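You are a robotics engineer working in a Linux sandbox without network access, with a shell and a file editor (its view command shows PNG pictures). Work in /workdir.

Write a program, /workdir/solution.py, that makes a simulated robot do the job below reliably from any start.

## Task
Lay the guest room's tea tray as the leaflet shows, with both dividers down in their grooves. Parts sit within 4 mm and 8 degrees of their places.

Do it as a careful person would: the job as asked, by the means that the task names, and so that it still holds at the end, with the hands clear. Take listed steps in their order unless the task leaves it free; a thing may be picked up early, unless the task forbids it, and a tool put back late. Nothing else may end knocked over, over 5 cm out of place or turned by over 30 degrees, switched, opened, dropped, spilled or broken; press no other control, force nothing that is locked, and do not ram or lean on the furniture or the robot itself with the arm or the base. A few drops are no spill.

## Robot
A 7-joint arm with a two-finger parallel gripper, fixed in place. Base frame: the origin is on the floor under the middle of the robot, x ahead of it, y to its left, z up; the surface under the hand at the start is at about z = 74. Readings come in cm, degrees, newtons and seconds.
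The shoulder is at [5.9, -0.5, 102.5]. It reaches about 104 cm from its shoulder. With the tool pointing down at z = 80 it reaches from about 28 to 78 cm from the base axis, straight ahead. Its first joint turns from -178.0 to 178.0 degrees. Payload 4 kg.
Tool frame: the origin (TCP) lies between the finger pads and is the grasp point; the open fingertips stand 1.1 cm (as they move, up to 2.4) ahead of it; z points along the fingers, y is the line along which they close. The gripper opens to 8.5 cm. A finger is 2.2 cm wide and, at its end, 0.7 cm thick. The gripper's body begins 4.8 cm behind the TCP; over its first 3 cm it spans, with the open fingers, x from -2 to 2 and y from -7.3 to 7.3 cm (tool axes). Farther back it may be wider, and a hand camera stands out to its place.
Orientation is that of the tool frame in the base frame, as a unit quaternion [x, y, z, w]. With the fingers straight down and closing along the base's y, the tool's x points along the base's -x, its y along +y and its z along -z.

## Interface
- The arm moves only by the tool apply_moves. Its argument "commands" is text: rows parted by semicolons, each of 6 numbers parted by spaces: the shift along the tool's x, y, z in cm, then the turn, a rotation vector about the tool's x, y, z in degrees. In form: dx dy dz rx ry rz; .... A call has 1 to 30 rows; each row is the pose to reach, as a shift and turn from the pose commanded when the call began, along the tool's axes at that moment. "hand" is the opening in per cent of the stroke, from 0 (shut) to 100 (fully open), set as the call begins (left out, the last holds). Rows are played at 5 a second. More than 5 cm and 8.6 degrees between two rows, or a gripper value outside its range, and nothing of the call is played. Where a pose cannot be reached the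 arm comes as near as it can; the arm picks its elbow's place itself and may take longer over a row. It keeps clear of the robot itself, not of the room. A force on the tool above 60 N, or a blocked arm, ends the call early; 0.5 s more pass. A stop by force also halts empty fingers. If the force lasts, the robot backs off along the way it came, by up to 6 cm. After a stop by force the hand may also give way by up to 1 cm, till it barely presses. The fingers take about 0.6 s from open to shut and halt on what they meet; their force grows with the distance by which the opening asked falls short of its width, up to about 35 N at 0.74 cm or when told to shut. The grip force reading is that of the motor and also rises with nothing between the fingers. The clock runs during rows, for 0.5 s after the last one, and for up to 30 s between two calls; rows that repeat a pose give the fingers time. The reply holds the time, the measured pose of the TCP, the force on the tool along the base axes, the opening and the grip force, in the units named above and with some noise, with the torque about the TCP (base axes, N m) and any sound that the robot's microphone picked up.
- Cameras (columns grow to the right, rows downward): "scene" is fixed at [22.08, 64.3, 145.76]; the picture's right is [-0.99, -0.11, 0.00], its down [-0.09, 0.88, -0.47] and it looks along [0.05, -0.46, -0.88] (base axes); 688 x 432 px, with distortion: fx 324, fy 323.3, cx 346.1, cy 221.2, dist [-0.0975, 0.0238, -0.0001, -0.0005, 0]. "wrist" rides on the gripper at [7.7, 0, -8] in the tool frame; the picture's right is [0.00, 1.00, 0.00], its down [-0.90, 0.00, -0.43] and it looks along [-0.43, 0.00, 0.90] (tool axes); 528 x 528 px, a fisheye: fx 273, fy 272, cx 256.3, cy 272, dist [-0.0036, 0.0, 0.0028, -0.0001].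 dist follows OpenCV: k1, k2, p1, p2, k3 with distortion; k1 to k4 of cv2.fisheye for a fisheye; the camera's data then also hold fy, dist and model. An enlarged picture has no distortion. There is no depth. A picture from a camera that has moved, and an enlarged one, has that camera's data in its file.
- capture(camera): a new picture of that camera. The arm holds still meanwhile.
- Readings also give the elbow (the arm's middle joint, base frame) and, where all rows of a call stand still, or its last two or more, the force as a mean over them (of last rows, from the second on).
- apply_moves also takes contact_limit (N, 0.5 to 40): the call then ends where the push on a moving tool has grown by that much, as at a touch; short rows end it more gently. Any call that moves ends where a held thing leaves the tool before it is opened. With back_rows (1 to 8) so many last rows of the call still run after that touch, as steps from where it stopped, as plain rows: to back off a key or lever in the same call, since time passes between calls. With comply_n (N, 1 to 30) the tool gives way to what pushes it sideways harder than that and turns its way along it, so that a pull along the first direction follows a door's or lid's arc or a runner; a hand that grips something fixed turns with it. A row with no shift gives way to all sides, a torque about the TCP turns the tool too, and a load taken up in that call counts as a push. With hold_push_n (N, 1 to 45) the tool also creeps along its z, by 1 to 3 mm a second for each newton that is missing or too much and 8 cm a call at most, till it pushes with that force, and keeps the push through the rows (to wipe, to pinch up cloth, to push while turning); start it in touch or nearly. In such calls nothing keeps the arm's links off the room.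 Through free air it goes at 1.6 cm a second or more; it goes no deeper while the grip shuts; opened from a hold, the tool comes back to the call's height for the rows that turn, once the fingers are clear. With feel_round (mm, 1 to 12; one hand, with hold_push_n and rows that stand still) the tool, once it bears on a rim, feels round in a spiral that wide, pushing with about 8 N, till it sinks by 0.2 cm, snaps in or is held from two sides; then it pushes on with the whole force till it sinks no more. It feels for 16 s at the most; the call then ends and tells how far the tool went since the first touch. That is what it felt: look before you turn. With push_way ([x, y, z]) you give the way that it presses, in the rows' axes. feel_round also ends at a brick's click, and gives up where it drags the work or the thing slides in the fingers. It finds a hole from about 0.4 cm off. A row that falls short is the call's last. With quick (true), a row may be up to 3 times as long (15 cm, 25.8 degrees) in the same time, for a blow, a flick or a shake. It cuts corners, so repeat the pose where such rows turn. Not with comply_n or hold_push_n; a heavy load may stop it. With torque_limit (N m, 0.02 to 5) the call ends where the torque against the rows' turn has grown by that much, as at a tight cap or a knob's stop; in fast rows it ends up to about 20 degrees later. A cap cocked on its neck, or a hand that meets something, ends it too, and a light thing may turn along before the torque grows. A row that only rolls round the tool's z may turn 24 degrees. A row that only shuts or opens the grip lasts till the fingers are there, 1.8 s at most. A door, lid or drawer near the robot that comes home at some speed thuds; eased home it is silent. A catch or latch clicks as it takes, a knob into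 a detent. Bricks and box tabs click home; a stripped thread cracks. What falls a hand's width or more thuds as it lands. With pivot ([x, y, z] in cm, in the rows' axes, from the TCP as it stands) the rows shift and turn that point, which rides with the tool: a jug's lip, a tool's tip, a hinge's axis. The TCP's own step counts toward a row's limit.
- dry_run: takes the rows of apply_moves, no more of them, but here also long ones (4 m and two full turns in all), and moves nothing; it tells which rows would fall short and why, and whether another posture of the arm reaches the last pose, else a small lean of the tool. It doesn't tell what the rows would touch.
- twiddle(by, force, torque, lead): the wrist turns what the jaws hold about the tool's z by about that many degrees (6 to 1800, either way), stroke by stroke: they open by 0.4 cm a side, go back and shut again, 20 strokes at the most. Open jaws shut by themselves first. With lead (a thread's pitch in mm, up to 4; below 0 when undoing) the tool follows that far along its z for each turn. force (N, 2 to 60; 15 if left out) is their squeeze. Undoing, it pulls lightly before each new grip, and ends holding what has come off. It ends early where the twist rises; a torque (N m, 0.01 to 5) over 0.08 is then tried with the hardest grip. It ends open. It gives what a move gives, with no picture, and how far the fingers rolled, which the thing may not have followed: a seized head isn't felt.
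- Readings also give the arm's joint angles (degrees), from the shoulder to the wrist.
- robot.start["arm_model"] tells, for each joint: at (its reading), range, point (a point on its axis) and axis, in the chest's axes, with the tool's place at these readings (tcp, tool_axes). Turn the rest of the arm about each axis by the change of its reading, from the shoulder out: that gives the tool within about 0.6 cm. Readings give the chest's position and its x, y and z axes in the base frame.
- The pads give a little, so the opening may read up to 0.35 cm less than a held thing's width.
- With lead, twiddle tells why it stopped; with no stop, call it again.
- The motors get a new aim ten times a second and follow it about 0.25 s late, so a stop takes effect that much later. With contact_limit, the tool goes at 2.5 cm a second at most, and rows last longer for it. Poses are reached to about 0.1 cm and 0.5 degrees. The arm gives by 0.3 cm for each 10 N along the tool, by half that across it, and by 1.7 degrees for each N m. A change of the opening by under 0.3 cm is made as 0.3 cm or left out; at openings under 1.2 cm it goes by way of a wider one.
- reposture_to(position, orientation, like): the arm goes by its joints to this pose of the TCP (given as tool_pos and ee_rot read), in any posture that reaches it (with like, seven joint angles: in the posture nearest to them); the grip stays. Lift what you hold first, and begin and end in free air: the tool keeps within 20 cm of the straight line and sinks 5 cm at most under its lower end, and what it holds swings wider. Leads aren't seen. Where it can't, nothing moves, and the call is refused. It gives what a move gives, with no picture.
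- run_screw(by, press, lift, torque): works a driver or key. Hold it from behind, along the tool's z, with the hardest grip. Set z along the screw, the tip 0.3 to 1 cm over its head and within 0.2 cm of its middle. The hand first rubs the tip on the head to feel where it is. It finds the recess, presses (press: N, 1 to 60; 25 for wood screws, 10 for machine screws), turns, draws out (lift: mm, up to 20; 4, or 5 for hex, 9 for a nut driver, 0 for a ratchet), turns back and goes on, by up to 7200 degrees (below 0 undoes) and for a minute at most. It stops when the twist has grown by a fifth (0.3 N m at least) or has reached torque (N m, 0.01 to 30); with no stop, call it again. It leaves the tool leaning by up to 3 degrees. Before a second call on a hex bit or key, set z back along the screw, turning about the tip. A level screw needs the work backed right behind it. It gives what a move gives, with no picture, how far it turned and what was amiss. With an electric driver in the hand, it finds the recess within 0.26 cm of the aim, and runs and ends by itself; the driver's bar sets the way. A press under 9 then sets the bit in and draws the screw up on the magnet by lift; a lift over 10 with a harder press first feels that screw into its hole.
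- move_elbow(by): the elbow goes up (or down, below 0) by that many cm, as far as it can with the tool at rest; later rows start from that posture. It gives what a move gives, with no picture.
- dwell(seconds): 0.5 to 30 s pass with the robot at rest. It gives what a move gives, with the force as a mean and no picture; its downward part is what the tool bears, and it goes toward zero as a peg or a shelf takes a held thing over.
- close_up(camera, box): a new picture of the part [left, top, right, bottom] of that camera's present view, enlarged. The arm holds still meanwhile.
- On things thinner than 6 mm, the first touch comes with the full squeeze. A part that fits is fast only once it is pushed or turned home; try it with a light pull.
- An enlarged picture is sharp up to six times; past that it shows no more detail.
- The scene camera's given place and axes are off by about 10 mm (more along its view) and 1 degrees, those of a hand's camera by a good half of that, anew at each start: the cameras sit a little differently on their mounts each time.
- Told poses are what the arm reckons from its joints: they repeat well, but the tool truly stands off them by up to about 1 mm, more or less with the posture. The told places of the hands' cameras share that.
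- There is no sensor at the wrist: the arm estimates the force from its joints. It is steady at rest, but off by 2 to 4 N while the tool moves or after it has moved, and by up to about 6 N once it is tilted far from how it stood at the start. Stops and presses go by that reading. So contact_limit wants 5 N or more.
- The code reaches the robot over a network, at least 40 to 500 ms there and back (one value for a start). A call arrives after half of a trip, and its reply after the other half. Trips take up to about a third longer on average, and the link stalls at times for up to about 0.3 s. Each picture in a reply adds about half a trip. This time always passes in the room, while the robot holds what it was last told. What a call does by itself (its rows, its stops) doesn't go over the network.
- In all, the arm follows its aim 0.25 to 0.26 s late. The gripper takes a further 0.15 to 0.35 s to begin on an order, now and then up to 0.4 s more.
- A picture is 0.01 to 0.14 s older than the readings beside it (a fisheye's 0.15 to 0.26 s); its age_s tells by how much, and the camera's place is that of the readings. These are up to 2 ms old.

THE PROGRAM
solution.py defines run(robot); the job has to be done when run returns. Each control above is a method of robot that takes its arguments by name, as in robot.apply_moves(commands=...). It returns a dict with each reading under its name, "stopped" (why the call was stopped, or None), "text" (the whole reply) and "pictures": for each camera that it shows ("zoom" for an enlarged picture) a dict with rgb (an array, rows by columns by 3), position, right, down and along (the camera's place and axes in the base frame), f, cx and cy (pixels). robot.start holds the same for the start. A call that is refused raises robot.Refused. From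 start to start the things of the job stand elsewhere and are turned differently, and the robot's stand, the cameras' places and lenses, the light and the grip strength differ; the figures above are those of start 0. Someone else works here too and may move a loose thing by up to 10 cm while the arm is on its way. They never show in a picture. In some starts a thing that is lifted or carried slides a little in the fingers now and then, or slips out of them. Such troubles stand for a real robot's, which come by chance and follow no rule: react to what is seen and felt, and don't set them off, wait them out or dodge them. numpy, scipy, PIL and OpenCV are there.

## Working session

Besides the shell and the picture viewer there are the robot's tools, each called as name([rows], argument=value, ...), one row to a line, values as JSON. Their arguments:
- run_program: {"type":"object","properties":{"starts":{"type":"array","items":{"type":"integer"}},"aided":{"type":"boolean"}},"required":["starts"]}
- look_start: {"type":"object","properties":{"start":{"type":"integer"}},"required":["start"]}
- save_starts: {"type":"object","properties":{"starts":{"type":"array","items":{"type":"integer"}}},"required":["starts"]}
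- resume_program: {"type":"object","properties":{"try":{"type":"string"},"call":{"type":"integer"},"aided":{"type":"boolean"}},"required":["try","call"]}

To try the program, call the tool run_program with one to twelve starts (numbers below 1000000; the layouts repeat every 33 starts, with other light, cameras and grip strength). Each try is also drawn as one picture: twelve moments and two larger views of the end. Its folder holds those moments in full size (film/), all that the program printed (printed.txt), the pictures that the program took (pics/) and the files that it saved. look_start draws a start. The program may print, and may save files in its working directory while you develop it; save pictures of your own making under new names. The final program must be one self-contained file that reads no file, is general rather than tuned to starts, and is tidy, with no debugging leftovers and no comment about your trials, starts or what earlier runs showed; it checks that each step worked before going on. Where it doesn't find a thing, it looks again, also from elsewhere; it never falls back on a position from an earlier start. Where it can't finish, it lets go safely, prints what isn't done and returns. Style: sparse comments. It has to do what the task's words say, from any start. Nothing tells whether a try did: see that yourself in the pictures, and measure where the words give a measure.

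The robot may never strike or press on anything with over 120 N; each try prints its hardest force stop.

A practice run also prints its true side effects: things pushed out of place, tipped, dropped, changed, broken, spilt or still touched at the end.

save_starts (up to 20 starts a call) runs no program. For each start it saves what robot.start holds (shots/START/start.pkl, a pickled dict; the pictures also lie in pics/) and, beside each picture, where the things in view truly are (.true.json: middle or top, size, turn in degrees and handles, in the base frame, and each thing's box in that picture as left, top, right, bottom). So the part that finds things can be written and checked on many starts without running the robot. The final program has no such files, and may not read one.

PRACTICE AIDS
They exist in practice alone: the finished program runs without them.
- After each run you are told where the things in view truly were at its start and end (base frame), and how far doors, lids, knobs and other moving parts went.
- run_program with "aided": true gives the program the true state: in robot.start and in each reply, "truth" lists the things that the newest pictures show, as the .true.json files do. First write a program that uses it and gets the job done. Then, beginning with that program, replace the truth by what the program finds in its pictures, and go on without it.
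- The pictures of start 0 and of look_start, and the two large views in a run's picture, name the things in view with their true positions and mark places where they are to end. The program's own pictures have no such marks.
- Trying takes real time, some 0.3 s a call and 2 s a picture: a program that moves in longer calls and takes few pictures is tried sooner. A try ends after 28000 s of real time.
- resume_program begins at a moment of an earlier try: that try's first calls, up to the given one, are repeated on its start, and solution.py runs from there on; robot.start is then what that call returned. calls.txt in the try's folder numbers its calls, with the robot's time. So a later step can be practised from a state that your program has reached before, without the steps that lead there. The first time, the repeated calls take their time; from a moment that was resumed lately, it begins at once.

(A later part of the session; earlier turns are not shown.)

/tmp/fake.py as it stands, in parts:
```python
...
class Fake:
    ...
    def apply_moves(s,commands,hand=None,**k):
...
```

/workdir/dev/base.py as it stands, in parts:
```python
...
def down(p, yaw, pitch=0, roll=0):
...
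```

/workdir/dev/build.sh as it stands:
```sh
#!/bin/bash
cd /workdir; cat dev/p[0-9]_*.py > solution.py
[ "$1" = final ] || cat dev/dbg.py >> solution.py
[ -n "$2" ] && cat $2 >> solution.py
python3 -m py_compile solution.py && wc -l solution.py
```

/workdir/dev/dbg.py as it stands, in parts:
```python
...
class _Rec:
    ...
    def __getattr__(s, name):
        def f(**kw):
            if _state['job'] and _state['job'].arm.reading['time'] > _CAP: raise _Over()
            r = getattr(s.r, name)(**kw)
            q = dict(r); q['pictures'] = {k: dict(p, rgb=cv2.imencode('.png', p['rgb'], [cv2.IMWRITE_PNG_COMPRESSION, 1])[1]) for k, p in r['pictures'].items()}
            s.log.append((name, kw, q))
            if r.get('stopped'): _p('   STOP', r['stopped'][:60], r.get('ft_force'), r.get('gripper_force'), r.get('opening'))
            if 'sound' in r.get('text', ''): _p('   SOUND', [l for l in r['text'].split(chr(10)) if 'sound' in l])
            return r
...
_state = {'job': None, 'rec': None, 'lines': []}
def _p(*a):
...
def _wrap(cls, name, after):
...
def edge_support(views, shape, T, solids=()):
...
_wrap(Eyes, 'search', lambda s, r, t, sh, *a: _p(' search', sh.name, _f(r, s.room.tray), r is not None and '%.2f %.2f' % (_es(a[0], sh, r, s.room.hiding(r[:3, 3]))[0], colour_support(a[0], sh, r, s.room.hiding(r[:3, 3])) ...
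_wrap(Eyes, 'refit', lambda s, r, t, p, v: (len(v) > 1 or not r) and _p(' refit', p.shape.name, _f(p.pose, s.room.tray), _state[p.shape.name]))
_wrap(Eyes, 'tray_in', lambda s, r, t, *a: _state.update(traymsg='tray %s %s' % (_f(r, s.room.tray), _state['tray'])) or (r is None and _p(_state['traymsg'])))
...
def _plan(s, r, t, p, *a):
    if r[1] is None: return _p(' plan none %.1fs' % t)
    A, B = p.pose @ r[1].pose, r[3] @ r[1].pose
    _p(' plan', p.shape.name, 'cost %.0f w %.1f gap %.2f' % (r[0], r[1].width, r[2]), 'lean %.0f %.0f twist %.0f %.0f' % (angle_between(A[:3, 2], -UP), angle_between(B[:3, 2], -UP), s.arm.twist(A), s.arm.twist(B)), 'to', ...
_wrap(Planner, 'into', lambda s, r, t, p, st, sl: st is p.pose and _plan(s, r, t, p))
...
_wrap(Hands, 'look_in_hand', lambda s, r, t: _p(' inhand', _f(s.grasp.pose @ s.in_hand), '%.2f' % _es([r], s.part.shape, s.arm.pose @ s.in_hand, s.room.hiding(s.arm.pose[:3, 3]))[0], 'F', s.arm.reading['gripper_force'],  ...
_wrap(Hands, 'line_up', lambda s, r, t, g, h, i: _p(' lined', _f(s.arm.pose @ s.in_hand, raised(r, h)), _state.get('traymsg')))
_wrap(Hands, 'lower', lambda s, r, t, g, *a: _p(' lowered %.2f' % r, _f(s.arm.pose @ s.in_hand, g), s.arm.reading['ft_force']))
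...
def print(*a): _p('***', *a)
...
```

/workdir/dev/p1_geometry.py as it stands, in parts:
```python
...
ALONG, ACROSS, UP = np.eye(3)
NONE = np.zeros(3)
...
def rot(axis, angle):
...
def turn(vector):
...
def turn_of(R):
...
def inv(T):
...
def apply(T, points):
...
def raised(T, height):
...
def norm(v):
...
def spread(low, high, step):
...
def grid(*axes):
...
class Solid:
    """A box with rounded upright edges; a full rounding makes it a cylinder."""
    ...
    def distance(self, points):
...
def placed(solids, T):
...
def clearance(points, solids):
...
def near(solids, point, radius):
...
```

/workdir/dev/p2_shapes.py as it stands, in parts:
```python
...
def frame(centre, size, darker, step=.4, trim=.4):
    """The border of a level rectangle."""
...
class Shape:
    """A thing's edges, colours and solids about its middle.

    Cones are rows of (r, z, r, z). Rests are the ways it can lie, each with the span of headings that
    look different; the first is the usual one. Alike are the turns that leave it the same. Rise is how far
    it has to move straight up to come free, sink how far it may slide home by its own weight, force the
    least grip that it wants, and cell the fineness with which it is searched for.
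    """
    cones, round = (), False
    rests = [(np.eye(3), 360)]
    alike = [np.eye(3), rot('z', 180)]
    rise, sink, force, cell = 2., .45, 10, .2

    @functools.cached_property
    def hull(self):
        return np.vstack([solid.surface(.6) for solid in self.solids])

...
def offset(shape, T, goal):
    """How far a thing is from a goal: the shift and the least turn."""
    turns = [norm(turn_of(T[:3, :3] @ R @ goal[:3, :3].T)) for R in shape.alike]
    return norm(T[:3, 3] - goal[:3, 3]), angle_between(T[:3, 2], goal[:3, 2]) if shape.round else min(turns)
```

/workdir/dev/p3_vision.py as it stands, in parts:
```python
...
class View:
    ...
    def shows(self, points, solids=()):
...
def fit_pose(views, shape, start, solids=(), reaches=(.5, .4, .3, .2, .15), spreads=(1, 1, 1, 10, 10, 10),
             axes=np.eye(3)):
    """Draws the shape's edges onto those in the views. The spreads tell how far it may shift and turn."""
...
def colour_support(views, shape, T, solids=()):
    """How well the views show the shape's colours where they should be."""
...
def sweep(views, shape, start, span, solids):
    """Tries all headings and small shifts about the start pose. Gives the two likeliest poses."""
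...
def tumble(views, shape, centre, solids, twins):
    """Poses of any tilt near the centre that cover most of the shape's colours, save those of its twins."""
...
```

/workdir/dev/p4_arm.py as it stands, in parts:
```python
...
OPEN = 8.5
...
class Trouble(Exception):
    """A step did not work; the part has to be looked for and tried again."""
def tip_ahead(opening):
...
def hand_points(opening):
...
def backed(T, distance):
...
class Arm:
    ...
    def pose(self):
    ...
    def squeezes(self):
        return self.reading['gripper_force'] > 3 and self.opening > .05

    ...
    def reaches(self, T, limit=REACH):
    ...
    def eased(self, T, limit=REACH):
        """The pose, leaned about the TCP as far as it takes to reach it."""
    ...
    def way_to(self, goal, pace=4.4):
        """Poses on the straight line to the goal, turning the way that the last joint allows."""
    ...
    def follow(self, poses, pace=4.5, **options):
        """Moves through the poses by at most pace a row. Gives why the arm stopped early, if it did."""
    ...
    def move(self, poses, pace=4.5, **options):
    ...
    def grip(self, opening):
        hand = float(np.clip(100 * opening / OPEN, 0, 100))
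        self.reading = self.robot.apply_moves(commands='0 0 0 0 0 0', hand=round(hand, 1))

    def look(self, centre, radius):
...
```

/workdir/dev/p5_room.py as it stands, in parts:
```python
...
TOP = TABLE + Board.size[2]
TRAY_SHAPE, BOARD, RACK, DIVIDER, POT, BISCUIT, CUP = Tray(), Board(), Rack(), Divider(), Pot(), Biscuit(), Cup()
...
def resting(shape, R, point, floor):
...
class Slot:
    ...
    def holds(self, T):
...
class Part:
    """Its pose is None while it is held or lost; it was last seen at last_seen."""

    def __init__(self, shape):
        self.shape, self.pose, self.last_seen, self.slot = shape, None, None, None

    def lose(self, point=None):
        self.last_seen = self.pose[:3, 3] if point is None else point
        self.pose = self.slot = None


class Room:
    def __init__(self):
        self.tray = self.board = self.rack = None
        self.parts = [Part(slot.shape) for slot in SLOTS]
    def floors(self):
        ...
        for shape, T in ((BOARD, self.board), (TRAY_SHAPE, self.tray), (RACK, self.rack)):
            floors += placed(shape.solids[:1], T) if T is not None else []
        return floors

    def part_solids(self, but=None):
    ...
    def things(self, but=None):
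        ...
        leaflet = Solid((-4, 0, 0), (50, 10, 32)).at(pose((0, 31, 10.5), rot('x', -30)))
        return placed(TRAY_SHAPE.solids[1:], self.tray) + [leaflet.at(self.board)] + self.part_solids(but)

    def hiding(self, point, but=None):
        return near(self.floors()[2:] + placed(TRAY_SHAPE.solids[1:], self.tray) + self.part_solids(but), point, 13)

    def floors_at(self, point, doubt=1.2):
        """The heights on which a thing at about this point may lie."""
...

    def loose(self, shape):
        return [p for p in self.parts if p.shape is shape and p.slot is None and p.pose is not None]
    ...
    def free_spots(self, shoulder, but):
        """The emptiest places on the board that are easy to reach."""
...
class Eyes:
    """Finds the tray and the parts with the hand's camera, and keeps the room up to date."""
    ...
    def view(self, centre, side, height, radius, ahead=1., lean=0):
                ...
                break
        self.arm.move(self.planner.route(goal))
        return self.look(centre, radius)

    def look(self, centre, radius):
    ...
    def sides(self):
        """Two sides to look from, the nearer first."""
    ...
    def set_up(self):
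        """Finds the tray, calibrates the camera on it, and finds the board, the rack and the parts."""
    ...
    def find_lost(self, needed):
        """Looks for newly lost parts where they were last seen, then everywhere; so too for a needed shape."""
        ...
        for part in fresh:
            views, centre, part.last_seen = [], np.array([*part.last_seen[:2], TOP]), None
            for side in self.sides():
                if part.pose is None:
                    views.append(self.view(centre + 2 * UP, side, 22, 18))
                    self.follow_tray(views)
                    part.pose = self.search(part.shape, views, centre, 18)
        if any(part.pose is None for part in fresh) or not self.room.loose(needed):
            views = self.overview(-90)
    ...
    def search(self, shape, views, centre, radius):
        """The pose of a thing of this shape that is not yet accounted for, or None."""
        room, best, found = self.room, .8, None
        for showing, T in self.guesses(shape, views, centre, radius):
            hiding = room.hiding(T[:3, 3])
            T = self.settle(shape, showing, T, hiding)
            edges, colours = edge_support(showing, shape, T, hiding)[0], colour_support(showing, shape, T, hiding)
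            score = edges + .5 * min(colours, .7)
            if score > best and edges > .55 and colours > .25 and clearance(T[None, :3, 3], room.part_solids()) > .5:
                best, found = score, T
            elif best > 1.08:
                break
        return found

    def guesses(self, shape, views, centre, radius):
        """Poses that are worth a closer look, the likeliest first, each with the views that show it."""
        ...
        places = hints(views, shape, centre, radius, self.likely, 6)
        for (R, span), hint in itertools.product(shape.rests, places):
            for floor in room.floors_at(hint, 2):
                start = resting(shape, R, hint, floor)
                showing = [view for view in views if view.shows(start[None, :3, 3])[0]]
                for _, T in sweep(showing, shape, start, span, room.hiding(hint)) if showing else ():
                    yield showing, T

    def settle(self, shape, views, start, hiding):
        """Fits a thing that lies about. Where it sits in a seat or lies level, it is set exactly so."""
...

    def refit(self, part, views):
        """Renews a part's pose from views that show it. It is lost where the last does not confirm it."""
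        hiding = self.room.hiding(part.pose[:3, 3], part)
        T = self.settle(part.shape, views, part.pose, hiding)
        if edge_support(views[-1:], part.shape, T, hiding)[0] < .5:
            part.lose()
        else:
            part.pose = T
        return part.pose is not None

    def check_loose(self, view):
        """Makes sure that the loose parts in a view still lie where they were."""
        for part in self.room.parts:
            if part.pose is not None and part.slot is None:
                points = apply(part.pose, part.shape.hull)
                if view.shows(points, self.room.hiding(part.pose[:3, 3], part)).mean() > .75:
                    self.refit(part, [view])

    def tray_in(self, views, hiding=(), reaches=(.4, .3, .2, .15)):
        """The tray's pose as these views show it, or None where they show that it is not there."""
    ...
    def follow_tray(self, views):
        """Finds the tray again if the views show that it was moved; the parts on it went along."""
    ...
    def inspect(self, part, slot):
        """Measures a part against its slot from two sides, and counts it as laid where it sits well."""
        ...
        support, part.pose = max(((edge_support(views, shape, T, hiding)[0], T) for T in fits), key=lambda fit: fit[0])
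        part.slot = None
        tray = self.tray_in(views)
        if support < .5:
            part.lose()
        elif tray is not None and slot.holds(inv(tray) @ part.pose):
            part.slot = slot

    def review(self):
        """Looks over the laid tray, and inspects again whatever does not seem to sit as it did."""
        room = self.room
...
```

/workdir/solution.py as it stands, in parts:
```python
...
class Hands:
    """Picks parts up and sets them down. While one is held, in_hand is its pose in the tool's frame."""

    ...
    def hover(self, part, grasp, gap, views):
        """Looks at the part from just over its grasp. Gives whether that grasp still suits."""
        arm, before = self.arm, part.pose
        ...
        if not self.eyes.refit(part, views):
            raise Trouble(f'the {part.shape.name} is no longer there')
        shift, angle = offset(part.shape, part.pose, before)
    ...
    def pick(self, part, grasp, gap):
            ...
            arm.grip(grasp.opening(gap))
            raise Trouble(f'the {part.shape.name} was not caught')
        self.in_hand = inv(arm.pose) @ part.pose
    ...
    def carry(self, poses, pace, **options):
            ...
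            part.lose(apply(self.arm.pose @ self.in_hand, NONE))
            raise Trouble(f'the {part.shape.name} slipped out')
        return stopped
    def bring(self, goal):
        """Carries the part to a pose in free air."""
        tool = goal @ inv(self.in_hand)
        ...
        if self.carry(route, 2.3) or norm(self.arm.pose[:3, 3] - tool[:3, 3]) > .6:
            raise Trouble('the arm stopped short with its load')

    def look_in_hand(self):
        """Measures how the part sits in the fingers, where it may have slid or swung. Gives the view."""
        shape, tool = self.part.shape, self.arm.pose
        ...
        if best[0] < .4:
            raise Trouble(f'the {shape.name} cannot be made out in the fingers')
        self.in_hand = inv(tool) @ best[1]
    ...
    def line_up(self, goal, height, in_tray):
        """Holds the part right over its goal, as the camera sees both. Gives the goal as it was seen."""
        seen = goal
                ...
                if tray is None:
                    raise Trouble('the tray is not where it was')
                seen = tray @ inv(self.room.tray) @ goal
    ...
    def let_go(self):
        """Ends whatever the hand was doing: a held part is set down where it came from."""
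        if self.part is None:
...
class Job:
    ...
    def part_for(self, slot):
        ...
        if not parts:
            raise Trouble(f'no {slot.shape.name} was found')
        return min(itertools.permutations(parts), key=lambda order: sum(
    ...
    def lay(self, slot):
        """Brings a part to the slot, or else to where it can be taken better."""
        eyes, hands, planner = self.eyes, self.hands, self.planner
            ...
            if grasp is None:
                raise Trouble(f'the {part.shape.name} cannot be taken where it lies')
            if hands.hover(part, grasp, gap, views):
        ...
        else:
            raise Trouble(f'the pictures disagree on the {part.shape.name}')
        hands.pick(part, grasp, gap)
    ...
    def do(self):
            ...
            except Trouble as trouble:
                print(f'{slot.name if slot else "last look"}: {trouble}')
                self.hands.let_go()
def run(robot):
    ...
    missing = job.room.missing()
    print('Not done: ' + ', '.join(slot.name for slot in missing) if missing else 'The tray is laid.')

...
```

```bash
cd /workdir/dev && sed -i 's/cones, round = /cones, is_round = /; s/if shape.round else/if shape.is_round else/' p2_shapes.py && cat > p6_plan.py <<'E'


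# ---------------------------------------------------------------- planning grasps and routes

GAP, TIGHT_GAP = .9, .45
STEEPEST = 62
# How far a part may slide down in the fingers on its way without touching anything.
SAG = 2.4

Transfer = collections.namedtuple('Transfer', 'cost grasp gap goal', defaults=[np.inf, None, None, None])


class Grasp:
    """The tool's pose in a part's frame."""

    def __init__(self, shape, hold, y, z):
        x = np.cross(y, z)
        self.shape, self.width, self.cost = shape, hold.width, hold.cost
        self.pose = pose(hold.point + hold.aside * x + (hold.bite - tip_ahead(hold.width)) * z, np.stack([x, y, z], 1))

    def opening(self, gap):
        return round(min(self.width + 2 * gap, OPEN), 1)

    @functools.cached_property
    def tips(self):
        """Points on the ends of the fingers, in the part's frame."""
        across = np.outer((-1, 1), self.width / 2 + np.array([.3, .75])).ravel()
        return apply(self.pose, grid((-1.1, 0, 1.1), across, [tip_ahead(self.width)]))

    @functools.cached_property
    def fits(self):
        return clearance(apply(self.pose, hand_points(self.opening(TIGHT_GAP))), self.shape.solids) > .25


@functools.lru_cache(None)
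def grasps(shape):
    return [Grasp(shape, hold, y, z) for hold in shape.holds for y in (hold.axis, -hold.axis)
            for z in turn(np.outer(np.arange(0, 360, 7.5), hold.axis)) @ (-UP if abs(hold.axis[2]) < .5 else ALONG)]


def fall(tips, limit, solids):
    """How far above their goal the fingertips have to stop to stay clear; inf if that is over the limit."""
    return next((height for height in spread(0, limit, .05) if clearance(tips + height * UP, solids) > .22), np.inf)


class Planner:
    def __init__(self, arm, room):
        self.arm, self.room = arm, room

    def cost_at(self, T, grasp, gap, floors, things):
        """How awkward it is to take or leave a part with the tool at this pose; inf where it cannot be done."""
        arm, twist = self.arm, abs(self.arm.twist(T))
        if twist > 150 or not (arm.reaches(T) and arm.reaches(raised(T, grasp.shape.rise + 1))):
            return np.inf
        opened = hand_points(grasp.opening(gap))
        points = apply(T, np.vstack([opened, hand_points(grasp.width)]))
        above = clearance(points, floors)
        if above < .03 or clearance(points, things) < .15:
            return np.inf
        room = clearance(np.vstack([apply(backed(T, back), opened) for back in (1, 4.5, 8)]), things)
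        return np.inf if room < .25 else 40 * max(1.2 - room, 0) + 100 * max(.2 - above, 0) + .2 * max(twist - 100, 0)

    def transfer(self, part, start, goals):
        """The easiest way to bring a part from a pose to one of the goals."""
        shape, options = part.shape, grasps(part.shape)
        floors, things = self.room.floors(), self.room.things(part)
        ways, tips = np.array([grasp.pose[:3, 2] for grasp in options]), np.array([grasp.tips for grasp in options])
        known = {}

        def rough_costs(T, among, sink):
            leans = np.degrees(np.arccos(np.clip(-ways @ T[2, :3], -1, 1)))
            ok = among & (leans < STEEPEST)
            for solid in near(floors + things, T[:3, 3], 7):
                ok[ok] = solid.distance(apply(raised(T, sink), tips[ok])).min(1) > .03
            return np.where(ok, .5 * leans + .01 * leans ** 2, np.inf)

        def cost_at(T, grasp, gap):
            key = (T.round(2) + 0).tobytes(), grasp.width, gap
            if key not in known:
                known[key] = self.cost_at(T, grasp, gap, floors, near(things, T[:3, 3], 35))
            return known[key]

        costs = rough_costs(start, True, 0) + [grasp.cost for grasp in options]
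        costs = costs + [rough_costs(goal, costs < np.inf, shape.sink) for goal in goals]
        best = Transfer()
        for g, k in zip(*np.unravel_index(costs.argsort(None), costs.shape)):
            if costs[g, k] >= best.cost:
                break
            grasp, first, last = options[k], start @ options[k].pose, goals[g] @ options[k].pose
            cost, gap = min((cost_at(first, grasp, GAP), GAP), (cost_at(first, grasp, TIGHT_GAP) + 12, TIGHT_GAP))
            cost += costs[g, k] + 70 * sum(norm(ways[k] - way) < .2 for way in part.missed)
            if cost < best.cost and grasp.fits:
                height = fall(apply(goals[g], tips[k]), shape.sink, near(floors + things, last[:3, 3], 7))
                if height < np.inf:
                    cost += cost_at(raised(last, height), grasp, TIGHT_GAP)
                    cost += .04 * abs(self.arm.twist(last) - self.arm.twist(first))
                    best = Transfer(cost, grasp, gap, goals[g]) if cost < best.cost else best
        return best

    def into(self, part, start, slot):
        return self.transfer(part, start, [self.room.goal(slot) @ pose(R=R) for R in part.shape.alike])

    def stopover(self, part, slot):
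        """A transfer to a free spot from where the part is easier to lay."""
        shape, best = part.shape, Transfer()
        spots = self.room.free_spots(self.arm.shoulder, part)
        for R, span in shape.rests:
            for spot, heading in itertools.product(spots, range(0, span, 45)):
                T = resting(shape, rot('z', heading) @ R, spot, TOP)
                first = self.transfer(part, part.pose, [T @ pose(R=alike) for alike in shape.alike])
                if first.cost < best.cost:
                    cost = first.cost + self.rest_of_way(part, T, slot)
                    best = first._replace(cost=cost) if cost < best.cost else best
            if best.cost < 350:
                break
        return best

    def rest_of_way(self, part, T, slot):
        """What it costs to lay a part from a free spot, at once or after it has been set upright there."""
        cost = self.into(part, T, slot).cost
        if cost == np.inf and T[2, :3] @ part.shape.rests[0][0][2] < .9:
            upright = [resting(part.shape, rot('z', a) @ part.shape.rests[0][0], T[:3, 3], TOP) for a in range(0, 360, 60)]
            cost = 200 + self.transfer(part, T, upright).cost
        return min(cost, 900)

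    def route(self, goal, load=None):
        """Poses that lead to the goal: a load goes low over what is known, the empty hand over everything."""
        arm = self.arm
        points, solids = hand_points(round(arm.opening, 1)), self.room.floors() + self.room.things()
        if load is None:
            solids = [Solid(TOP * UP, (400, 400, 18.6))] + [s for s in solids if s.pose[2, 3] + s.half[2] > TOP + 9]
        pace, margin = 4.4 if load is None else 2.2, 1.1
        poses = [arm.pose] + arm.way_to(goal, pace)

        def moving(T):
            return apply(T, points) if load is None else np.vstack([apply(T, points), apply(T, load) - (SAG - margin) * UP])

        def height(T):
            around = near(solids, T[:3, 3], 25)
            lifts = (lift for lift in np.arange(0, 20, .4) if clearance(moving(arm.eased(raised(T, lift))), around) > margin)
            return T[2, 3] + next(lifts, 20)

        heights = np.array([height(T) for T in poses])
        apart = np.abs(np.subtract.outer(range(len(poses)), range(len(poses))))
        heights = (heights - (.7 * pace) * np.maximum(apart - 1, 0)).max(1)
        free = min(heights[0] - poses[0][2, 3], 6)
        return ([raised(poses[0], free)] * int(free > .1 and arm.reaches(raised(poses[0], free)))
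                + [arm.eased(raised(T, z - T[2, 3])) for T, z in zip(poses, heights)] + [goal])
E
cat > p7_task.py <<'E'


# ---------------------------------------------------------------- the job

TRIES_A_SLOT, TRIES_IN_ALL = 7, 34


class Hands:
    """Picks parts up and sets them down. While one is held, in_hand is its pose in the tool's frame."""

    def __init__(self, arm, room, planner, eyes):
        self.arm, self.room, self.planner, self.eyes = arm, room, planner, eyes
        self.part = self.grasp = self.in_hand = self.origin = None

    def hover(self, part, grasp, gap):
        """Looks at the part from just over its grasp. Gives whether that grasp still suits."""
        arm, before = self.arm, part.pose
        arm.grip(grasp.opening(gap))
        above = part.pose @ backed(grasp.pose, 5.5)
        arm.move(self.planner.route(arm.eased(backed(above, 5))) + [above])
        if not self.eyes.refit(part, self.eyes.look(part.pose[:3, 3], 7)):
            raise Trouble(f'the {part.shape.name} is no longer there')
        shift, angle = offset(part.shape, part.pose, before)
        cost = self.planner.cost_at(part.pose @ grasp.pose, grasp, gap, self.room.floors(), self.room.things(part))
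        return shift < .8 and angle < 10 and cost < np.inf

    def pick(self, part, grasp, gap):
        arm, goal = self.arm, part.pose @ grasp.pose
        arm.move([backed(goal, 4.5)])
        arm.follow([goal], .5, contact_limit=7)
        arrived = norm(arm.pose[:3, 3] - goal[:3, 3]) < .5
        for squeeze in (.3, .6, .9):
            if arrived and arm.reading['gripper_force'] < part.shape.force:
                arm.grip(grasp.width - squeeze)
        if not arm.squeezes or abs(arm.opening - grasp.width) > .7:
            arm.grip(grasp.opening(gap))
            part.missed.append(grasp.pose[:3, 2])
            part.lose()
            raise Trouble(f'the {part.shape.name} was not caught')
        self.in_hand = inv(arm.pose) @ part.pose
        self.in_hand[1, 3] = inv(grasp.pose)[1, 3]
        self.part, self.grasp, self.origin, part.missed = part, grasp, part.pose, []
        part.lose()

    def carry(self, poses, pace, **options):
        stopped = self.arm.follow(poses, pace, **options)
        if not self.arm.squeezes:
            part, self.part = self.part, None
            part.lose(apply(self.arm.pose @ self.in_hand, NONE))
            self.arm.grip(self.grasp.opening(TIGHT_GAP))
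            raise Trouble(f'the {part.shape.name} slipped out')
        return stopped

    def bring(self, goal):
        """Carries the part to a pose in free air."""
        tool = goal @ inv(self.in_hand)
        route = self.planner.route(tool, apply(self.in_hand, self.part.shape.hull))
        if self.carry(route, 2.3) or norm(self.arm.pose[:3, 3] - tool[:3, 3]) > .6:
            raise Trouble('the arm stopped short with its load')

    def look_in_hand(self):
        """Measures how the part sits in the fingers, where it may have slid or swung. Gives the view."""
        shape, tool = self.part.shape, self.arm.pose
        view = self.eyes.look(apply(tool @ self.in_hand, -UP), 7.5)
        hiding, best = self.room.hiding(tool[:3, 3]), (0, None)
        pads = pose((tip_ahead(self.grasp.width) - 1) * UP)
        spreads = (.6, .2, .6, 3, 8, 4) if self.grasp.width > 1 else (.05, .05, .2, .4, 1, .4)
        for swing, slide in itertools.product((0, 10, -10, 22, -22), (0, .7, 1.4, 2.1, 2.8)):
            start = raised(tool @ pads @ pose(R=rot('y', swing)) @ inv(pads) @ self.in_hand, -slide)
            T = fit_pose([view], shape, start, hiding, (.6, .5, .4, .3, .2, .15, .1), spreads, tool[:3, :3])
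            support = edge_support([view], shape, T, hiding)[0] - .04 * bool(swing or slide)
            best = max(best, (support, T), key=lambda fit: fit[0])
            if best[0] > .8:
                break
        if best[0] < .4:
            raise Trouble(f'the {shape.name} cannot be made out in the fingers')
        self.in_hand = inv(tool) @ best[1]
        return view

    def line_up(self, goal, height, in_tray):
        """Holds the part right over its goal, as the camera sees both. Gives the goal as it was seen."""
        seen = goal
        for _ in range(4):
            view = self.look_in_hand()
            held = self.arm.pose @ self.in_hand
            if in_tray:
                tray = self.eyes.tray_in([view], placed(self.part.shape.solids, held))
                if tray is None:
                    raise Trouble('the tray is not where it was')
                seen = tray @ inv(self.room.tray) @ goal
            if self.part.shape.is_round:
                seen = seen @ pose(R=rot('z', turn_of(seen[:3, :3].T @ held[:3, :3])[2]))
            shift, angle = offset(self.part.shape, held, raised(seen, height))
            self.carry([raised(seen, height) @ inv(self.in_hand)], .6)
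            if shift < .35 and angle < 3:
                break
        return seen

    def lower(self, goal):
        """Lowers the part till it stands or the fingers near a rim. Gives how much of that way was left."""
        tool, shape = goal @ inv(self.in_hand), self.part.shape
        around = near(self.room.floors() + self.room.things(), tool[:3, 3], 7)
        height = min(fall(apply(tool @ inv(self.grasp.pose), self.grasp.tips), shape.sink, around), shape.sink)
        if not self.carry([raised(tool, height + .5)], .35, contact_limit=6):
            self.carry([raised(tool, height - .08)], .12, contact_limit=6)
        return self.arm.pose[2, 3] - tool[2, 3] - height

    def release(self):
        arm, part = self.arm, self.part
        part.pose, self.part = arm.pose @ self.in_hand, None
        arm.grip(self.grasp.opening(TIGHT_GAP))
        self.withdraw()

    def withdraw(self):
        arm = self.arm
        arm.follow([backed(arm.pose, 4), arm.eased(backed(arm.pose, 8))], 1.5)

    def put(self, goal, depth, in_tray):
        """Sets the part down at a goal that lies depth below the rim around it. Gives whether it went in."""
        height = SAG + depth + .1
        self.bring(raised(goal, height))
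        for aside in (0, 0, .2, -.2):
            seen = self.line_up(goal, height, in_tray)
            if self.lower(seen @ pose(aside * ACROSS)) < np.clip(.6 * depth, .3, .5) or not in_tray:
                self.release()
                return True
            self.carry([raised(seen, height) @ inv(self.in_hand)], 1)
        return False

    def let_go(self):
        """Ends whatever the hand was doing: a held part is set down where it came from."""
        if self.part is None:
            return self.withdraw()
        with contextlib.suppress(Trouble):
            return self.put(self.origin, self.part.shape.rise - SAG, False)
        if self.part is not None:
            self.arm.follow([raised(self.arm.pose, -15)], .25, contact_limit=6)
            self.release()


class Job:
    def __init__(self, robot):
        self.arm, self.room = Arm(robot), Room()
        self.planner = Planner(self.arm, self.room)
        self.eyes = Eyes(self.arm, self.room, self.planner)
        self.hands = Hands(self.arm, self.room, self.planner, self.eyes)

    def part_for(self, slot):
        """A loose part that is in the way on the tray, or else the one that makes for the shortest ways."""
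        room = self.room
        parts = room.loose(slot.shape)
        slots = [slot] + [s for s in room.missing() if s.shape is slot.shape and s is not slot]
        if not parts:
            raise Trouble(f'no {slot.shape.name} was found')
        return min(itertools.permutations(parts), key=lambda order: (not room.on_tray(order[0]), sum(
            norm(p.pose[:3, 3] - room.goal(s)[:3, 3]) ** .9 for p, s in zip(order, slots))))[0]

    def lay(self, slot):
        """Brings a part to the slot, or else to where it can be taken better."""
        eyes, hands, planner = self.eyes, self.hands, self.planner
        eyes.find_lost(slot.shape)
        part = self.part_for(slot)
        if slot.holds(inv(self.room.tray) @ part.pose):
            eyes.inspect(part, slot)
            if part.slot is slot or part.pose is None:
                return
        eyes.check_around(part)
        for _ in range(3):
            plan = planner.into(part, part.pose, slot)
            direct = plan.grasp is not None
            if not direct:
                plan = planner.stopover(part, slot)
            if plan.grasp is None:
                part.lose()
                raise Trouble(f'the {part.shape.name} cannot be taken where it lies')
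            if hands.hover(part, plan.grasp, plan.gap):
                break
        else:
            raise Trouble(f'the pictures disagree on the {part.shape.name}')
        hands.pick(part, plan.grasp, plan.gap)
        if not hands.put(plan.goal, slot.depth if direct else 0, direct):
            hands.let_go()
            eyes.review()
            raise Trouble(f'the {part.shape.name} does not go down')
        if direct:
            eyes.inspect(part, slot)

    def do(self):
        self.eyes.set_up()
        tries, reviewed = collections.Counter(), False
        while sum(tries.values()) < TRIES_IN_ALL:
            slot = next((slot for slot in self.room.missing() if tries[slot] < TRIES_A_SLOT), None)
            if slot is None and reviewed:
                break
            tries[slot] += 1
            try:
                self.lay(slot) if slot else self.eyes.review()
                reviewed = slot is None
            except Trouble as trouble:
                print(f'{slot.name if slot else "last look"}: {trouble}')
                self.hands.let_go()


def run(robot):
    job = Job(robot)
    try:
        job.do()
    except Trouble as trouble:
        print(trouble)
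    missing = job.room.missing()
    print('Not done: ' + ', '.join(slot.name for slot in missing) if missing else 'The tray is laid.')
E
python3 - <<'E'
def sub(f,a,b):
    s=open(f).read(); assert s.count(a)==1,(f,a,s.count(a)); open(f,'w').write(s.replace(a,b))
f='p4_arm.py'
sub(f,"return self.reading['gripper_force'] > 3 and self.opening > .05","return self.reading['gripper_force'] > 1.5 and self.opening > .05")
sub(f,"""        self.reading = self.robot.apply_moves(commands='0 0 0 0 0 0', hand=round(hand, 1))
""","""        for _ in range(2):
            self.reading = self.robot.apply_moves(commands='0 0 0 0 0 0', hand=round(hand, 1))
            if not self.reading['stopped']:
                break
""")
f='p5_room.py'
sub(f,'''    """Its pose is None while it is held or lost; it was last seen at last_seen."""

    def __init__(self, shape):
        self.shape, self.pose, self.last_seen, self.slot = shape, None, None, None

    def lose(self, point=None):
        self.last_seen = self.pose[:3, 3] if point is None else point
        self.pose = self.slot = None
''','''    """Its pose is None while it is held or lost; it was last seen at last_seen.

    Views are the close pictures of it as it lies, missed the directions from which a grasp has failed.
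    """

    def __init__(self, shape):
        self.shape, self.pose, self.last_seen, self.slot = shape, None, None, None
        self.views, self.missed = [], []

    def lose(self, point=None):
        self.last_seen = self.pose[:3, 3] if point is None else point
        self.pose, self.slot, self.views = None, None, []
''')
sub(f,"floors += placed(shape.solids[:1], T) if T is not None else []","floors += placed(shape.solids[:2], T) if T is not None else []")
sub(f,"        return placed(TRAY_SHAPE.solids[1:], self.tray) + [leaflet","        return placed(TRAY_SHAPE.solids[2:], self.tray) + [leaflet")
sub(f,"placed(TRAY_SHAPE.solids[1:], self.tray) + self.part_solids(but), point, 13)","placed(TRAY_SHAPE.solids[2:], self.tray) + self.part_solids(but), point, 13)")
sub(f,'''    def loose(self, shape):''','''    def twins(self, shape):
        """The solids of the known things that have this shape's colour."""
        known = [(RACK, self.rack)] + [(part.shape, part.pose) for part in self.parts]
        return [s for other, T in known if T is not None and other.colour == shape.colour for s in placed(other.solids, T)]

    def on_tray(self, part):
        return (np.abs(apply(inv(self.tray), part.pose[:3, 3])) < np.array(TRAY_SHAPE.size) / 2)[:2].all()

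    def loose(self, shape):''')
sub(f,"        self.arm.move(self.planner.route(goal))\n","        self.arm.follow(self.planner.route(goal))\n")
sub(f,'''            views, centre, part.last_seen = [], np.array([*part.last_seen[:2], TOP]), None
            for side in self.sides():
                if part.pose is None:
                    views.append(self.view(centre + 2 * UP, side, 22, 18))
                    self.follow_tray(views)
                    part.pose = self.search(part.shape, views, centre, 18)
''','''            centre, part.last_seen, first = np.array([*part.last_seen[:2], TOP]), None, self.sides()[0]
            views = [self.view(centre + 2 * UP, side, 21, 17, -1) for side in (1.3 * first, 0, -1.3 * first)]
            self.follow_tray(views)
            if part.shape is DIVIDER:
                self.follow_rack(views, centre)
            part.pose = self.search(part.shape, views, centre, 17)
            part.views = views if part.pose is not None else []
''')
sub(f,'''        room, best, found = self.room, .8, None
        for showing, T in self.guesses(shape, views, centre, radius):
            hiding = room.hiding(T[:3, 3])
            T = self.settle(shape, showing, T, hiding)
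            edges, colours = edge_support(showing, shape, T, hiding)[0], colour_support(showing, shape, T, hiding)
            score = edges + .5 * min(colours, .7)
            if score > best and edges > .55 and colours > .25 and clearance(T[None, :3, 3], room.part_solids()) > .5:
                best, found = score, T
            elif best > 1.08:
                break
        return found
''','''        best, found = .8, None
        for showing, T in self.guesses(shape, views, centre, radius):
            hiding = self.room.hiding(T[:3, 3])
            T = self.settle(shape, showing, T, hiding)
            score = self.credit(shape, showing, T, hiding)
            if score > best:
                best, found = score, T
            elif best > 1.14:
                break
        return found

    def credit(self, shape, views, T, hiding):
        """How well the views bear out a pose; nothing where a thing could not lie so."""
        room = self.room
        edges, colours = edge_support(views, shape, T, hiding)[0], colour_support(views, shape, T, hiding)
        if edges < .5 or colours < .25 or clearance(T[None, :3, 3], room.part_solids()) < .3:
            return 0
        if clearance(apply(T, shape.hull), room.floors() + room.things()) > .9:
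            return 0
        mimics_rack = shape is DIVIDER and abs(T[2, 0]) > .9 and clearance(T[None, :3, 3], room.twins(shape)) < .8
        return edges + .5 * min(colours, .7) - .3 * mimics_rack
''')
sub(f,'''        for (R, span), hint in itertools.product(shape.rests, places):
            for floor in room.floors_at(hint, 2):
                start = resting(shape, R, hint, floor)
                showing = [view for view in views if view.shows(start[None, :3, 3])[0]]
                for _, T in sweep(showing, shape, start, span, room.hiding(hint)) if showing else ():
                    yield showing, T
''','''        places = [(hint, [view for view in views if view.shows(hint[None])[0]]) for hint in places]
        for (R, span), (hint, showing) in itertools.product(shape.rests, places):
            for floor in room.floors_at(hint, 2) if showing else ():
                for _, T in sweep(showing, shape, resting(shape, R, hint, floor), span, room.hiding(hint)):
                    yield showing, T
        for hint, showing in places[:3] if shape is not RACK else ():
            if len(showing) > 1:
                middle = np.array([*hint[:2], TOP + 5])
                for T in tumble(showing, shape, middle, room.floors()[:2] + room.hiding(middle), room.twins(shape)):
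                    yield showing, T
''')
sub(f,'''    def refit(self, part, views):
        """Renews a part's pose from views that show it. It is lost where the last does not confirm it."""
        hiding = self.room.hiding(part.pose[:3, 3], part)
        T = self.settle(part.shape, views, part.pose, hiding)
        if edge_support(views[-1:], part.shape, T, hiding)[0] < .5:
            part.lose()
        else:
            part.pose = T
        return part.pose is not None

    def check_loose(self, view):
        """Makes sure that the loose parts in a view still lie where they were."""
        for part in self.room.parts:
            if part.pose is not None and part.slot is None:
                points = apply(part.pose, part.shape.hull)
                if view.shows(points, self.room.hiding(part.pose[:3, 3], part)).mean() > .75:
                    self.refit(part, [view])
''','''    def refit(self, part, view, keep=True):
        """Renews a part's pose with one more view. The part is lost where that view does not confirm it."""
        hiding = self.room.hiding(part.pose[:3, 3], part)
        T = self.settle(part.shape, part.views + [view], part.pose, hiding)
        support, count = edge_support([view], part.shape, T, hiding)
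        if support < .5 * count / (count + 5):
            part.lose()
        else:
            part.pose, part.views = T, (part.views + [view] * keep)[-4:]
        return part.pose is not None

    def check_around(self, wanted):
        """Makes sure that the wanted part, the loose parts near it and the tray still lie where they were."""
        view = self.view(wanted.pose[:3, 3], self.sides()[0], 21, 17)
        self.follow_tray([view])
        lost = self.lost()
        for part in self.room.parts:
            if part.pose is not None and part.slot is None:
                points = apply(part.pose, part.shape.hull)
                if view.shows(points, self.room.hiding(part.pose[:3, 3], part)).mean() > .75:
                    self.refit(part, view, part is wanted)
        if self.lost() != lost:
            raise Trouble('something has been moved')

    def follow_rack(self, views, centre):
        """Finds the rack again if the views show that it is no longer where it was."""
        room, before = self.room, self.room.rack
        if before is not None and any(view.shows(before[None, :3, 3])[0] for view in views):
            if colour_support(views, RACK, before, room.part_solids()) < .55:
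                room.rack = None
                found = self.search(RACK, views, centre, 17)
                room.rack = before if found is None else found
''')
sub(f,'''        part.slot = None
        tray = self.tray_in(views)
        if support < .5:
            part.lose()
        elif tray is not None and slot.holds(inv(tray) @ part.pose):
            part.slot = slot
''','''        tray = self.tray_in(views)
        if support > .55 and tray is not None and slot.holds(inv(tray) @ part.pose):
            part.slot = slot
        elif support > .7:
            part.slot, part.views = None, views
        else:
            part.lose()
''')
f='dbg.py'
sub(f,"lambda s, r, t, p, v: (len(v) > 1 or not r) and _p(","lambda s, r, t, p, v, k=None: (k is None or not r) and _p(")
sub(f,"'cost %.0f w %.1f gap %.2f' % (r[0], r[1].width, r[2])","'cost %.0f/%.0f w %.1f gap %.2f' % (r[0], r[1].cost, r[1].width, r[2])")
sub(f,"_wrap(Hands, 'line_up'","_wrap(Eyes, 'search', lambda s, r, t, sh, *a: _state.setdefault('found', []).append((len(_state['rec'].log) - 1, sh.name, r)))\n_wrap(Hands, 'line_up'")
E
cd .. && bash dev/build.sh dev; cat /tmp/t3.py; cat /tmp/fake.py
```

```text
1683 solution.py
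import sys,time,json; sys.path.insert(0,'/workdir/dev')
from data import *
N={'divider':DIVIDER,'small cup':CUP,'milk pot':POT,'biscuit carton':BISCUIT,'tea stick carton':TEA,'coffee stick carton':COFFEE,'sugar stick carton':SUGAR}
class R: pass
for s in map(int,sys.argv[1:]):
    r=R(); r.start=pickle.load(open(f'/workdir/shots/{s}/start.pkl','rb'))
    th={}
    for c in('scene','wrist'):
        for t in json.load(open(f'/workdir/shots/{s}/pics/000_{c}.true.json'))['things']: th[(t['name'],tuple(t['centre']))]=t
    th=list(th.values())
    if s in STARTS: th=pickle.load(open(f'/workdir/runs/005_start{s}/log.pkl','rb'))[-1]
    j=Job(r); room=j.room; tr=[t for t in th if t['name']=='tea tray'][0]
    room.tray=pose([*tr['centre'][:2],74.9],rot('z',tr['yaw'])); room.board=room.tray@pose((0,-2.5,0)); room.rack=room.tray@pose((-22.5,7.5,0))
    for t in th:
        if t['name'] in N:
            p=[p for p in room.parts if p.shape is N[t['name']] and p.pose is None][0]; p.pose=truth_pose(t)
            if p.shape in(BISCUIT,POT): p.pose=resting(p.shape,p.pose[:3,:3],p.pose[:3,3],74.9)
            if t['tilt']>60: p.pose=p.pose@pose(R=rot('y',90)); print(t)
    o=[]
    for sl in SLOTS:
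        try: p=j.part_for(sl)
        except Trouble: continue
        t0=time.time(); c,g,gap,goal=j.planner.into(p,p.pose,sl); tag=''
        if g is None: c,g,gap,goal=j.planner.stopover(p,sl); tag='STOP'
        if g is None: o.append(sl.shape.name[:3]+' NONE')
        else:
            A,B=p.pose@g.pose,goal@g.pose
            o.append('%s%s %.0f w%.1f l%.0f,%.0f'%(sl.shape.name[:3],tag,c,g.width,angle_between(A[:3,2],-UP),angle_between(B[:3,2],-UP))+(' %.1fs'%(time.time()-t0) if time.time()-t0>1 else ''))
        p.pose=room.goal(sl); p.slot=sl
    print(s,' | '.join(o))
import sys; sys.path.insert(0,'/workdir/dev')
import pickle,json,glob,os,numpy as np
from PIL import Image
from replay import *
from scipy.spatial.transform import Rotation as Ro
# dry check of the wrapper: perfect arm, pictures from an earlier run in order
class Fake:
    class Refused(Exception): pass
    def __init__(s):
        s.start=pickle.load(open('/workdir/shots/0/start.pkl','rb')); s.r=dict(s.start,pictures={})
        s.F=sorted(glob.glob('/workdir/runs/007_start0/pics/*_zoom.png'),key=lambda f:int(os.path.basename(f).split('_')[0]))
    def close_up(s,**k):
        f=s.F.pop(0); return dict(stopped=None,pictures={'zoom':dict(json.load(open(f[:-3]+'json')),rgb=np.array(Image.open(f).convert('RGB')))})
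    def apply_moves(s,commands,hand=None,**k):
        v=np.array(commands.split(';')[-1].split(),float); R=Ro.from_quat(s.r['ee_rot'])
        s.r=dict(s.r,tool_pos=s.r['tool_pos']+R.apply(v[:3]),ee_rot=(R*Ro.from_rotvec(v[3:],degrees=True)).as_quat(),time=s.r['time']+8)
        if hand is not None: s.r.update(opening=hand*.085,gripper_force=20*(hand<65))
        return s.r
os.chdir('/tmp'); g={}; exec(open('/workdir/solution.py').read(),g); g['run'](Fake())
```

```bash
cd /workdir && sed -i "s/o.append('%s%s %.0f w%.1f l%.0f,%.0f'%(sl.shape.name\[:3\],tag,c,g.width,/o.append('%s%s %.0f\/%.0f w%.1f l%.0f,%.0f'%(sl.shape.name[:3],tag,c,g.cost,g.width,/" /tmp/t3.py && time python3 /tmp/t3.py 0 1 2 3 4 5 6 7 8 9 10 11 12 13 14 15 2>&1 | grep -v "^{" | cut -c1-330; cat dev/lib.py dev/data.py | head -40
```

```text
0 div 1/0 w5.6 l0,0 | div 1/0 w5.6 l0,0 | tea 8/5 w3.4 l0,0 | cof 2/0 w4.6 l0,0 | sug 2/0 w4.6 l0,0 | mil 12/0 w3.8 l0,0 | mil 0/0 w3.8 l0,0 | bis 1/0 w3.0 l0,0 | bis 9/5 w6.2 l0,0 | cup 1/0 w5.7 l0,0 | cup 1/0 w5.7 l0,0
1 div 1/0 w5.6 l0,0 | div 1/0 w5.6 l0,0 | tea 1/0 w4.6 l0,0 | cof 3/0 w4.6 l0,0 | sug 1/0 w4.6 l0,0 | mil 10/0 w3.8 l8,8 | mil 0/0 w3.8 l0,0 | bis 2/0 w3.0 l0,0 | bis 5/5 w6.2 l0,0 | cup 7/0 w5.7 l0,0 | cup 1/0 w5.7 l0,0
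2 div 1/0 w5.6 l0,0 | div 1/0 w5.6 l0,0 | tea 3/0 w4.6 l0,0 | cof 1/0 w4.6 l0,0 | sug 1/0 w4.6 l0,0 | mil 0/0 w3.8 l0,0 | mil 0/0 w3.8 l0,0 | bis 2/0 w3.0 l0,0 | bis 7/5 w6.2 l0,0 | cup 6/0 w5.7 l0,0 | cup 1/0 w5.7 l0,0
3 div 1/0 w5.6 l0,0 | div 1/0 w5.6 l0,0 | tea 0/0 w4.6 l0,0 | cof 3/0 w4.6 l0,0 | sug 2/0 w4.6 l0,0 | mil 0/0 w3.8 l0,0 | mil 0/0 w3.8 l0,0 | bis 2/0 w3.0 l0,0 | bis 5/5 w6.2 l0,0 | cup 7/0 w5.7 l0,0 | cup 7/0 w5.7 l0,0
4 div 1/0 w5.6 l0,0 | div 1/0 w5.6 l0,0 | tea 3/0 w4.6 l0,0 | cof 2/0 w4.6 l0,0 | sug 1/0 w4.6 l0,0 | mil 0/0 w3.8 l0,0 | mil 0/0 w3.8 l0,0 | bis 1/0 w3.0 l0,0 | bis 7/5 w6.2 l0,0 | cup 0/0 w5.7 l0,0 | cup 4/0 w5.7 l0,0
5 div 1/0 w5.6 l0,0 | div 1/0 w5.6 l0,0 | tea 1/0 w4.6 l0,0 | cofSTOP 112/0 w4.6 l8,8 4.5s | sug 4/0 w4.6 l0,0 | mil 0/0 w3.8 l0,0 | mil 0/0 w3.8 l0,0 | bis 1/0 w3.0 l0,0 | bis 8/5 w6.2 l0,0 | cup 6/0 w5.7 l0,0 | cup 2/0 w5.7 l0,0
6 div 1/0 w5.6 l0,0 | div 1/0 w5.6 l0,0 | tea 1/0 w4.6 l0,0 | cof 2/0 w4.6 l0,0 | sug 0/0 w4.6 l0,0 | mil 0/0 w3.8 l0,0 | mil 0/0 w3.8 l0,0 | bis 46/10 w3.0 l23,23 | bis 6/5 w6.2 l0,0 | cup 7/0 w5.7 l0,0 | cup 18/0 w5.7 l8,8
7 div 1/0 w5.6 l0,0 | div 1/0 w5.6 l0,0 | tea 2/0 w4.6 l0,0 | cofSTOP 39/5 w3.4 l23,23 2.4s | sug 2/0 w4.6 l0,0 | mil 0/0 w3.8 l0,0 | mil 0/0 w3.8 l0,0 | bis 2/0 w3.0 l0,0 | bis 8/5 w6.2 l0,0 | cup 3/0 w5.7 l0,0 | cup 28/8 w5.7 l8,8
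8 div 1/0 w5.6 l0,0 | div 1/0 w5.6 l0,0 | tea 2/0 w4.6 l0,0 | cof 2/0 w4.6 l0,0 | sug 3/0 w4.6 l0,0 | mil 0/0 w3.8 l0,0 | mil 0/0 w3.8 l0,0 | bis 0/0 w3.0 l0,0 | bis 7/5 w6.2 l0,0 | cup 6/0 w5.7 l0,0 | cup 54/8 w5.7 l23,23
9 div 1/0 w5.6 l0,0 | div 10/0 w5.6 l8,8 | tea 2/0 w4.6 l0,0 | cof 22/0 w4.6 l15,15 | sug 2/0 w4.6 l0,0 | mil 0/0 w3.8 l0,0 | mil 0/0 w3.8 l0,0 | bis 0/0 w3.0 l0,0 | bis 84/35 w6.2 l30,30 | cup 2/0 w5.7 l0,0 | cup 12/0 w5.7 l8,8
10 div 34/30 w5.6 l0,0 | div 18/0 w5.6 l0,0 | tea 14/5 w3.4 l8,8 | cof 0/0 w4.6 l0,0 | sug 10/0 w4.6 l8,8 | mil 0/0 w3.8 l0,0 | mil 9/0 w3.8 l8,8 1.7s | bis 1/0 w3.0 l0,0 | bis 6/5 w6.2 l0,0 | cup 7/0 w5.7 l0,0 | cup 58/8 w5.7 l30,30
11 div 1/0 w5.6 l0,0 | div 1/0 w5.6 l0,0 | tea 7/5 w3.4 l0,0 | cof 1/0 w4.6 l0,0 | sug 4/0 w4.6 l0,0 | mil 0/0 w3.8 l0,0 | mil 0/0 w3.8 l0,0 | bis 3/0 w3.0 l0,0 | bis 5/5 w6.2 l0,0 | cup 7/0 w5.7 l0,0 | cup 3/0 w5.7 l0,0
12 div 35/15 w5.6 l15,15 | div 40/30 w0.4 l8,8 | tea 1/0 w4.6 l0,0 | cof 2/0 w4.6 l0,0 | sug 0/0 w4.6 l0,0 | mil 0/0 w3.8 l0,0 | mil 0/0 w3.8 l0,0 | bis 3/0 w3.0 l0,0 | bis 6/5 w6.2 l0,0 | cup 7/0 w5.7 l0,0 | cup 13/4 w5.7 l8,8
13 div 20/0 w5.6 l8,8 | div 31/30 w0.4 l0,0 | tea 3/0 w4.6 l0,0 | cof 3/0 w4.6 l0,0 | sug 1/0 w4.6 l0,0 | mil 0/0 w3.8 l0,0 | mil 0/0 w3.8 l0,0 | bis 0/0 w3.0 l0,0 | bis 8/5 w6.2 l0,0 | cup 5/0 w5.7 l0,0 | cup 21/11 w5.7 l8,8
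14 div 1/0 w5.6 l0,0 | div 28/0 w5.6 l0,0 | tea 11/0 w4.6 l8,8 | cof 2/0 w4.6 l0,0 | sug 3/0 w4.6 l0,0 | mil 0/0 w3.8 l0,0 | mil 1/0 w3.8 l0,0 | bis 3/0 w3.0 l0,0 | bis 9/5 w6.2 l0,0 | cup 6/0 w5.7 l0,0 | cup 4/0 w5.7 l0,0
15 div 1/0 w5.6 l0,0 | div 1/0 w5.6 l0,0 | tea 11/0 w4.6 l8,8 | cof 1/0 w4.6 l0,0 | sug 42/6 w4.6 l23,23 | mil 0/0 w3.8 l0,0 | mil 0/0 w3.8 l0,0 | bis 2/0 w3.0 l0,0 | bis 6/5 w6.2 l0,0 | cup 6/0 w5.7 l0,0 | cup 3/0 w5.7 l0,0
import os
_d=os.path.dirname(os.path.abspath(__file__))
for _f in sorted(f for f in os.listdir(_d) if f[0]=='p' and f[1].isdigit()):
    exec(compile(open(os.path.join(_d,_f)).read(),_f,'exec'))
from util import *
def overlay(v,items,solids=()):
    im=v.image.astype(np.uint8).copy()
    for sh,T in items:
        P,n,pol=visible_edges(v,sh,T,solids)
        for q in v.project(apply(T,P)): cv2.circle(im,tuple(int(a) for a in np.round(q*4)),4,(255,0,255),-1,cv2.LINE_AA,2)
    return im
from lib import *
SH={'divider':Divider(),'small cup':Cup(),'milk pot':Pot(),'biscuit carton':Biscuit(),'tea stick carton':Carton('tea carton',GREEN),'coffee stick carton':Carton('coffee carton',BROWN),'sugar stick carton':Carton('sugar carton',YELLOW)}
STARTS=(1,2,3,5,6,8,10,12)
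def truth_pose(t):
    R=rot('z',t['yaw']); c=np.array(t['centre'],float)
    if t['name']=='small cup': c=c-R@[1.9,0,0]
    return pose(c,R)
def load(s):
    L=pickle.load(open(f'/workdir/runs/005_start{s}/log.pkl','rb')); th=L[-1]; L=[l for l in L[:-1] if 'fy' not in l['pic']]
    tr=[t for t in th if t['name']=='tea tray'][0]
    T0=pose([*tr['centre'][:2],74.9],rot('z',tr['yaw']))
    for l in L: l['v']=View(l['pic'])
    mount,T=calibrate([l['v'] for l in L if l['tag'] in('tray','survey')],Tray(),T0)
    for l in L: l['v'].pose=l['v'].told@mount
    return L,th,T,mount
def load4():
    L=pickle.load(open(f'/workdir/runs/004_start4/log.pkl','rb'))
    for l in L: l['v']=View(l['pic'])
    mount,T=calibrate([l['v'] for l in L[:14:2]],Tray(),pose([44.5,27.6,74.9],rot('z',-45)))
    for l in L: l['v'].pose=l['v'].told@mount
    return L,T,mount
def face(v,T,o,a,b,ra,rb,s=50,g=1):
    A,B=np.meshgrid(np.arange(ra[0],ra[1],1/s),np.arange(rb[1],rb[0],-1/s))
    P=np.array(o)+A[...,None]*np.array(a)+B[...,None]*np.array(b)
    im=sample(v.image,v.project(apply(T,P))).astype(np.uint8)
    for x in np.arange(np.ceil(ra[0]),ra[1],g):
        for y in np.arange(np.ceil(rb[0]),rb[1],g):
            cv2.circle(im,(int(round((x-ra[0])*s)),int(round((rb[1]-y)*s))),3 if x==0 and y==0 else 1,(0,255,0),-1)
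    return im
real	0m31.726s
user	0m31.381s
sys	0m0.240s
```

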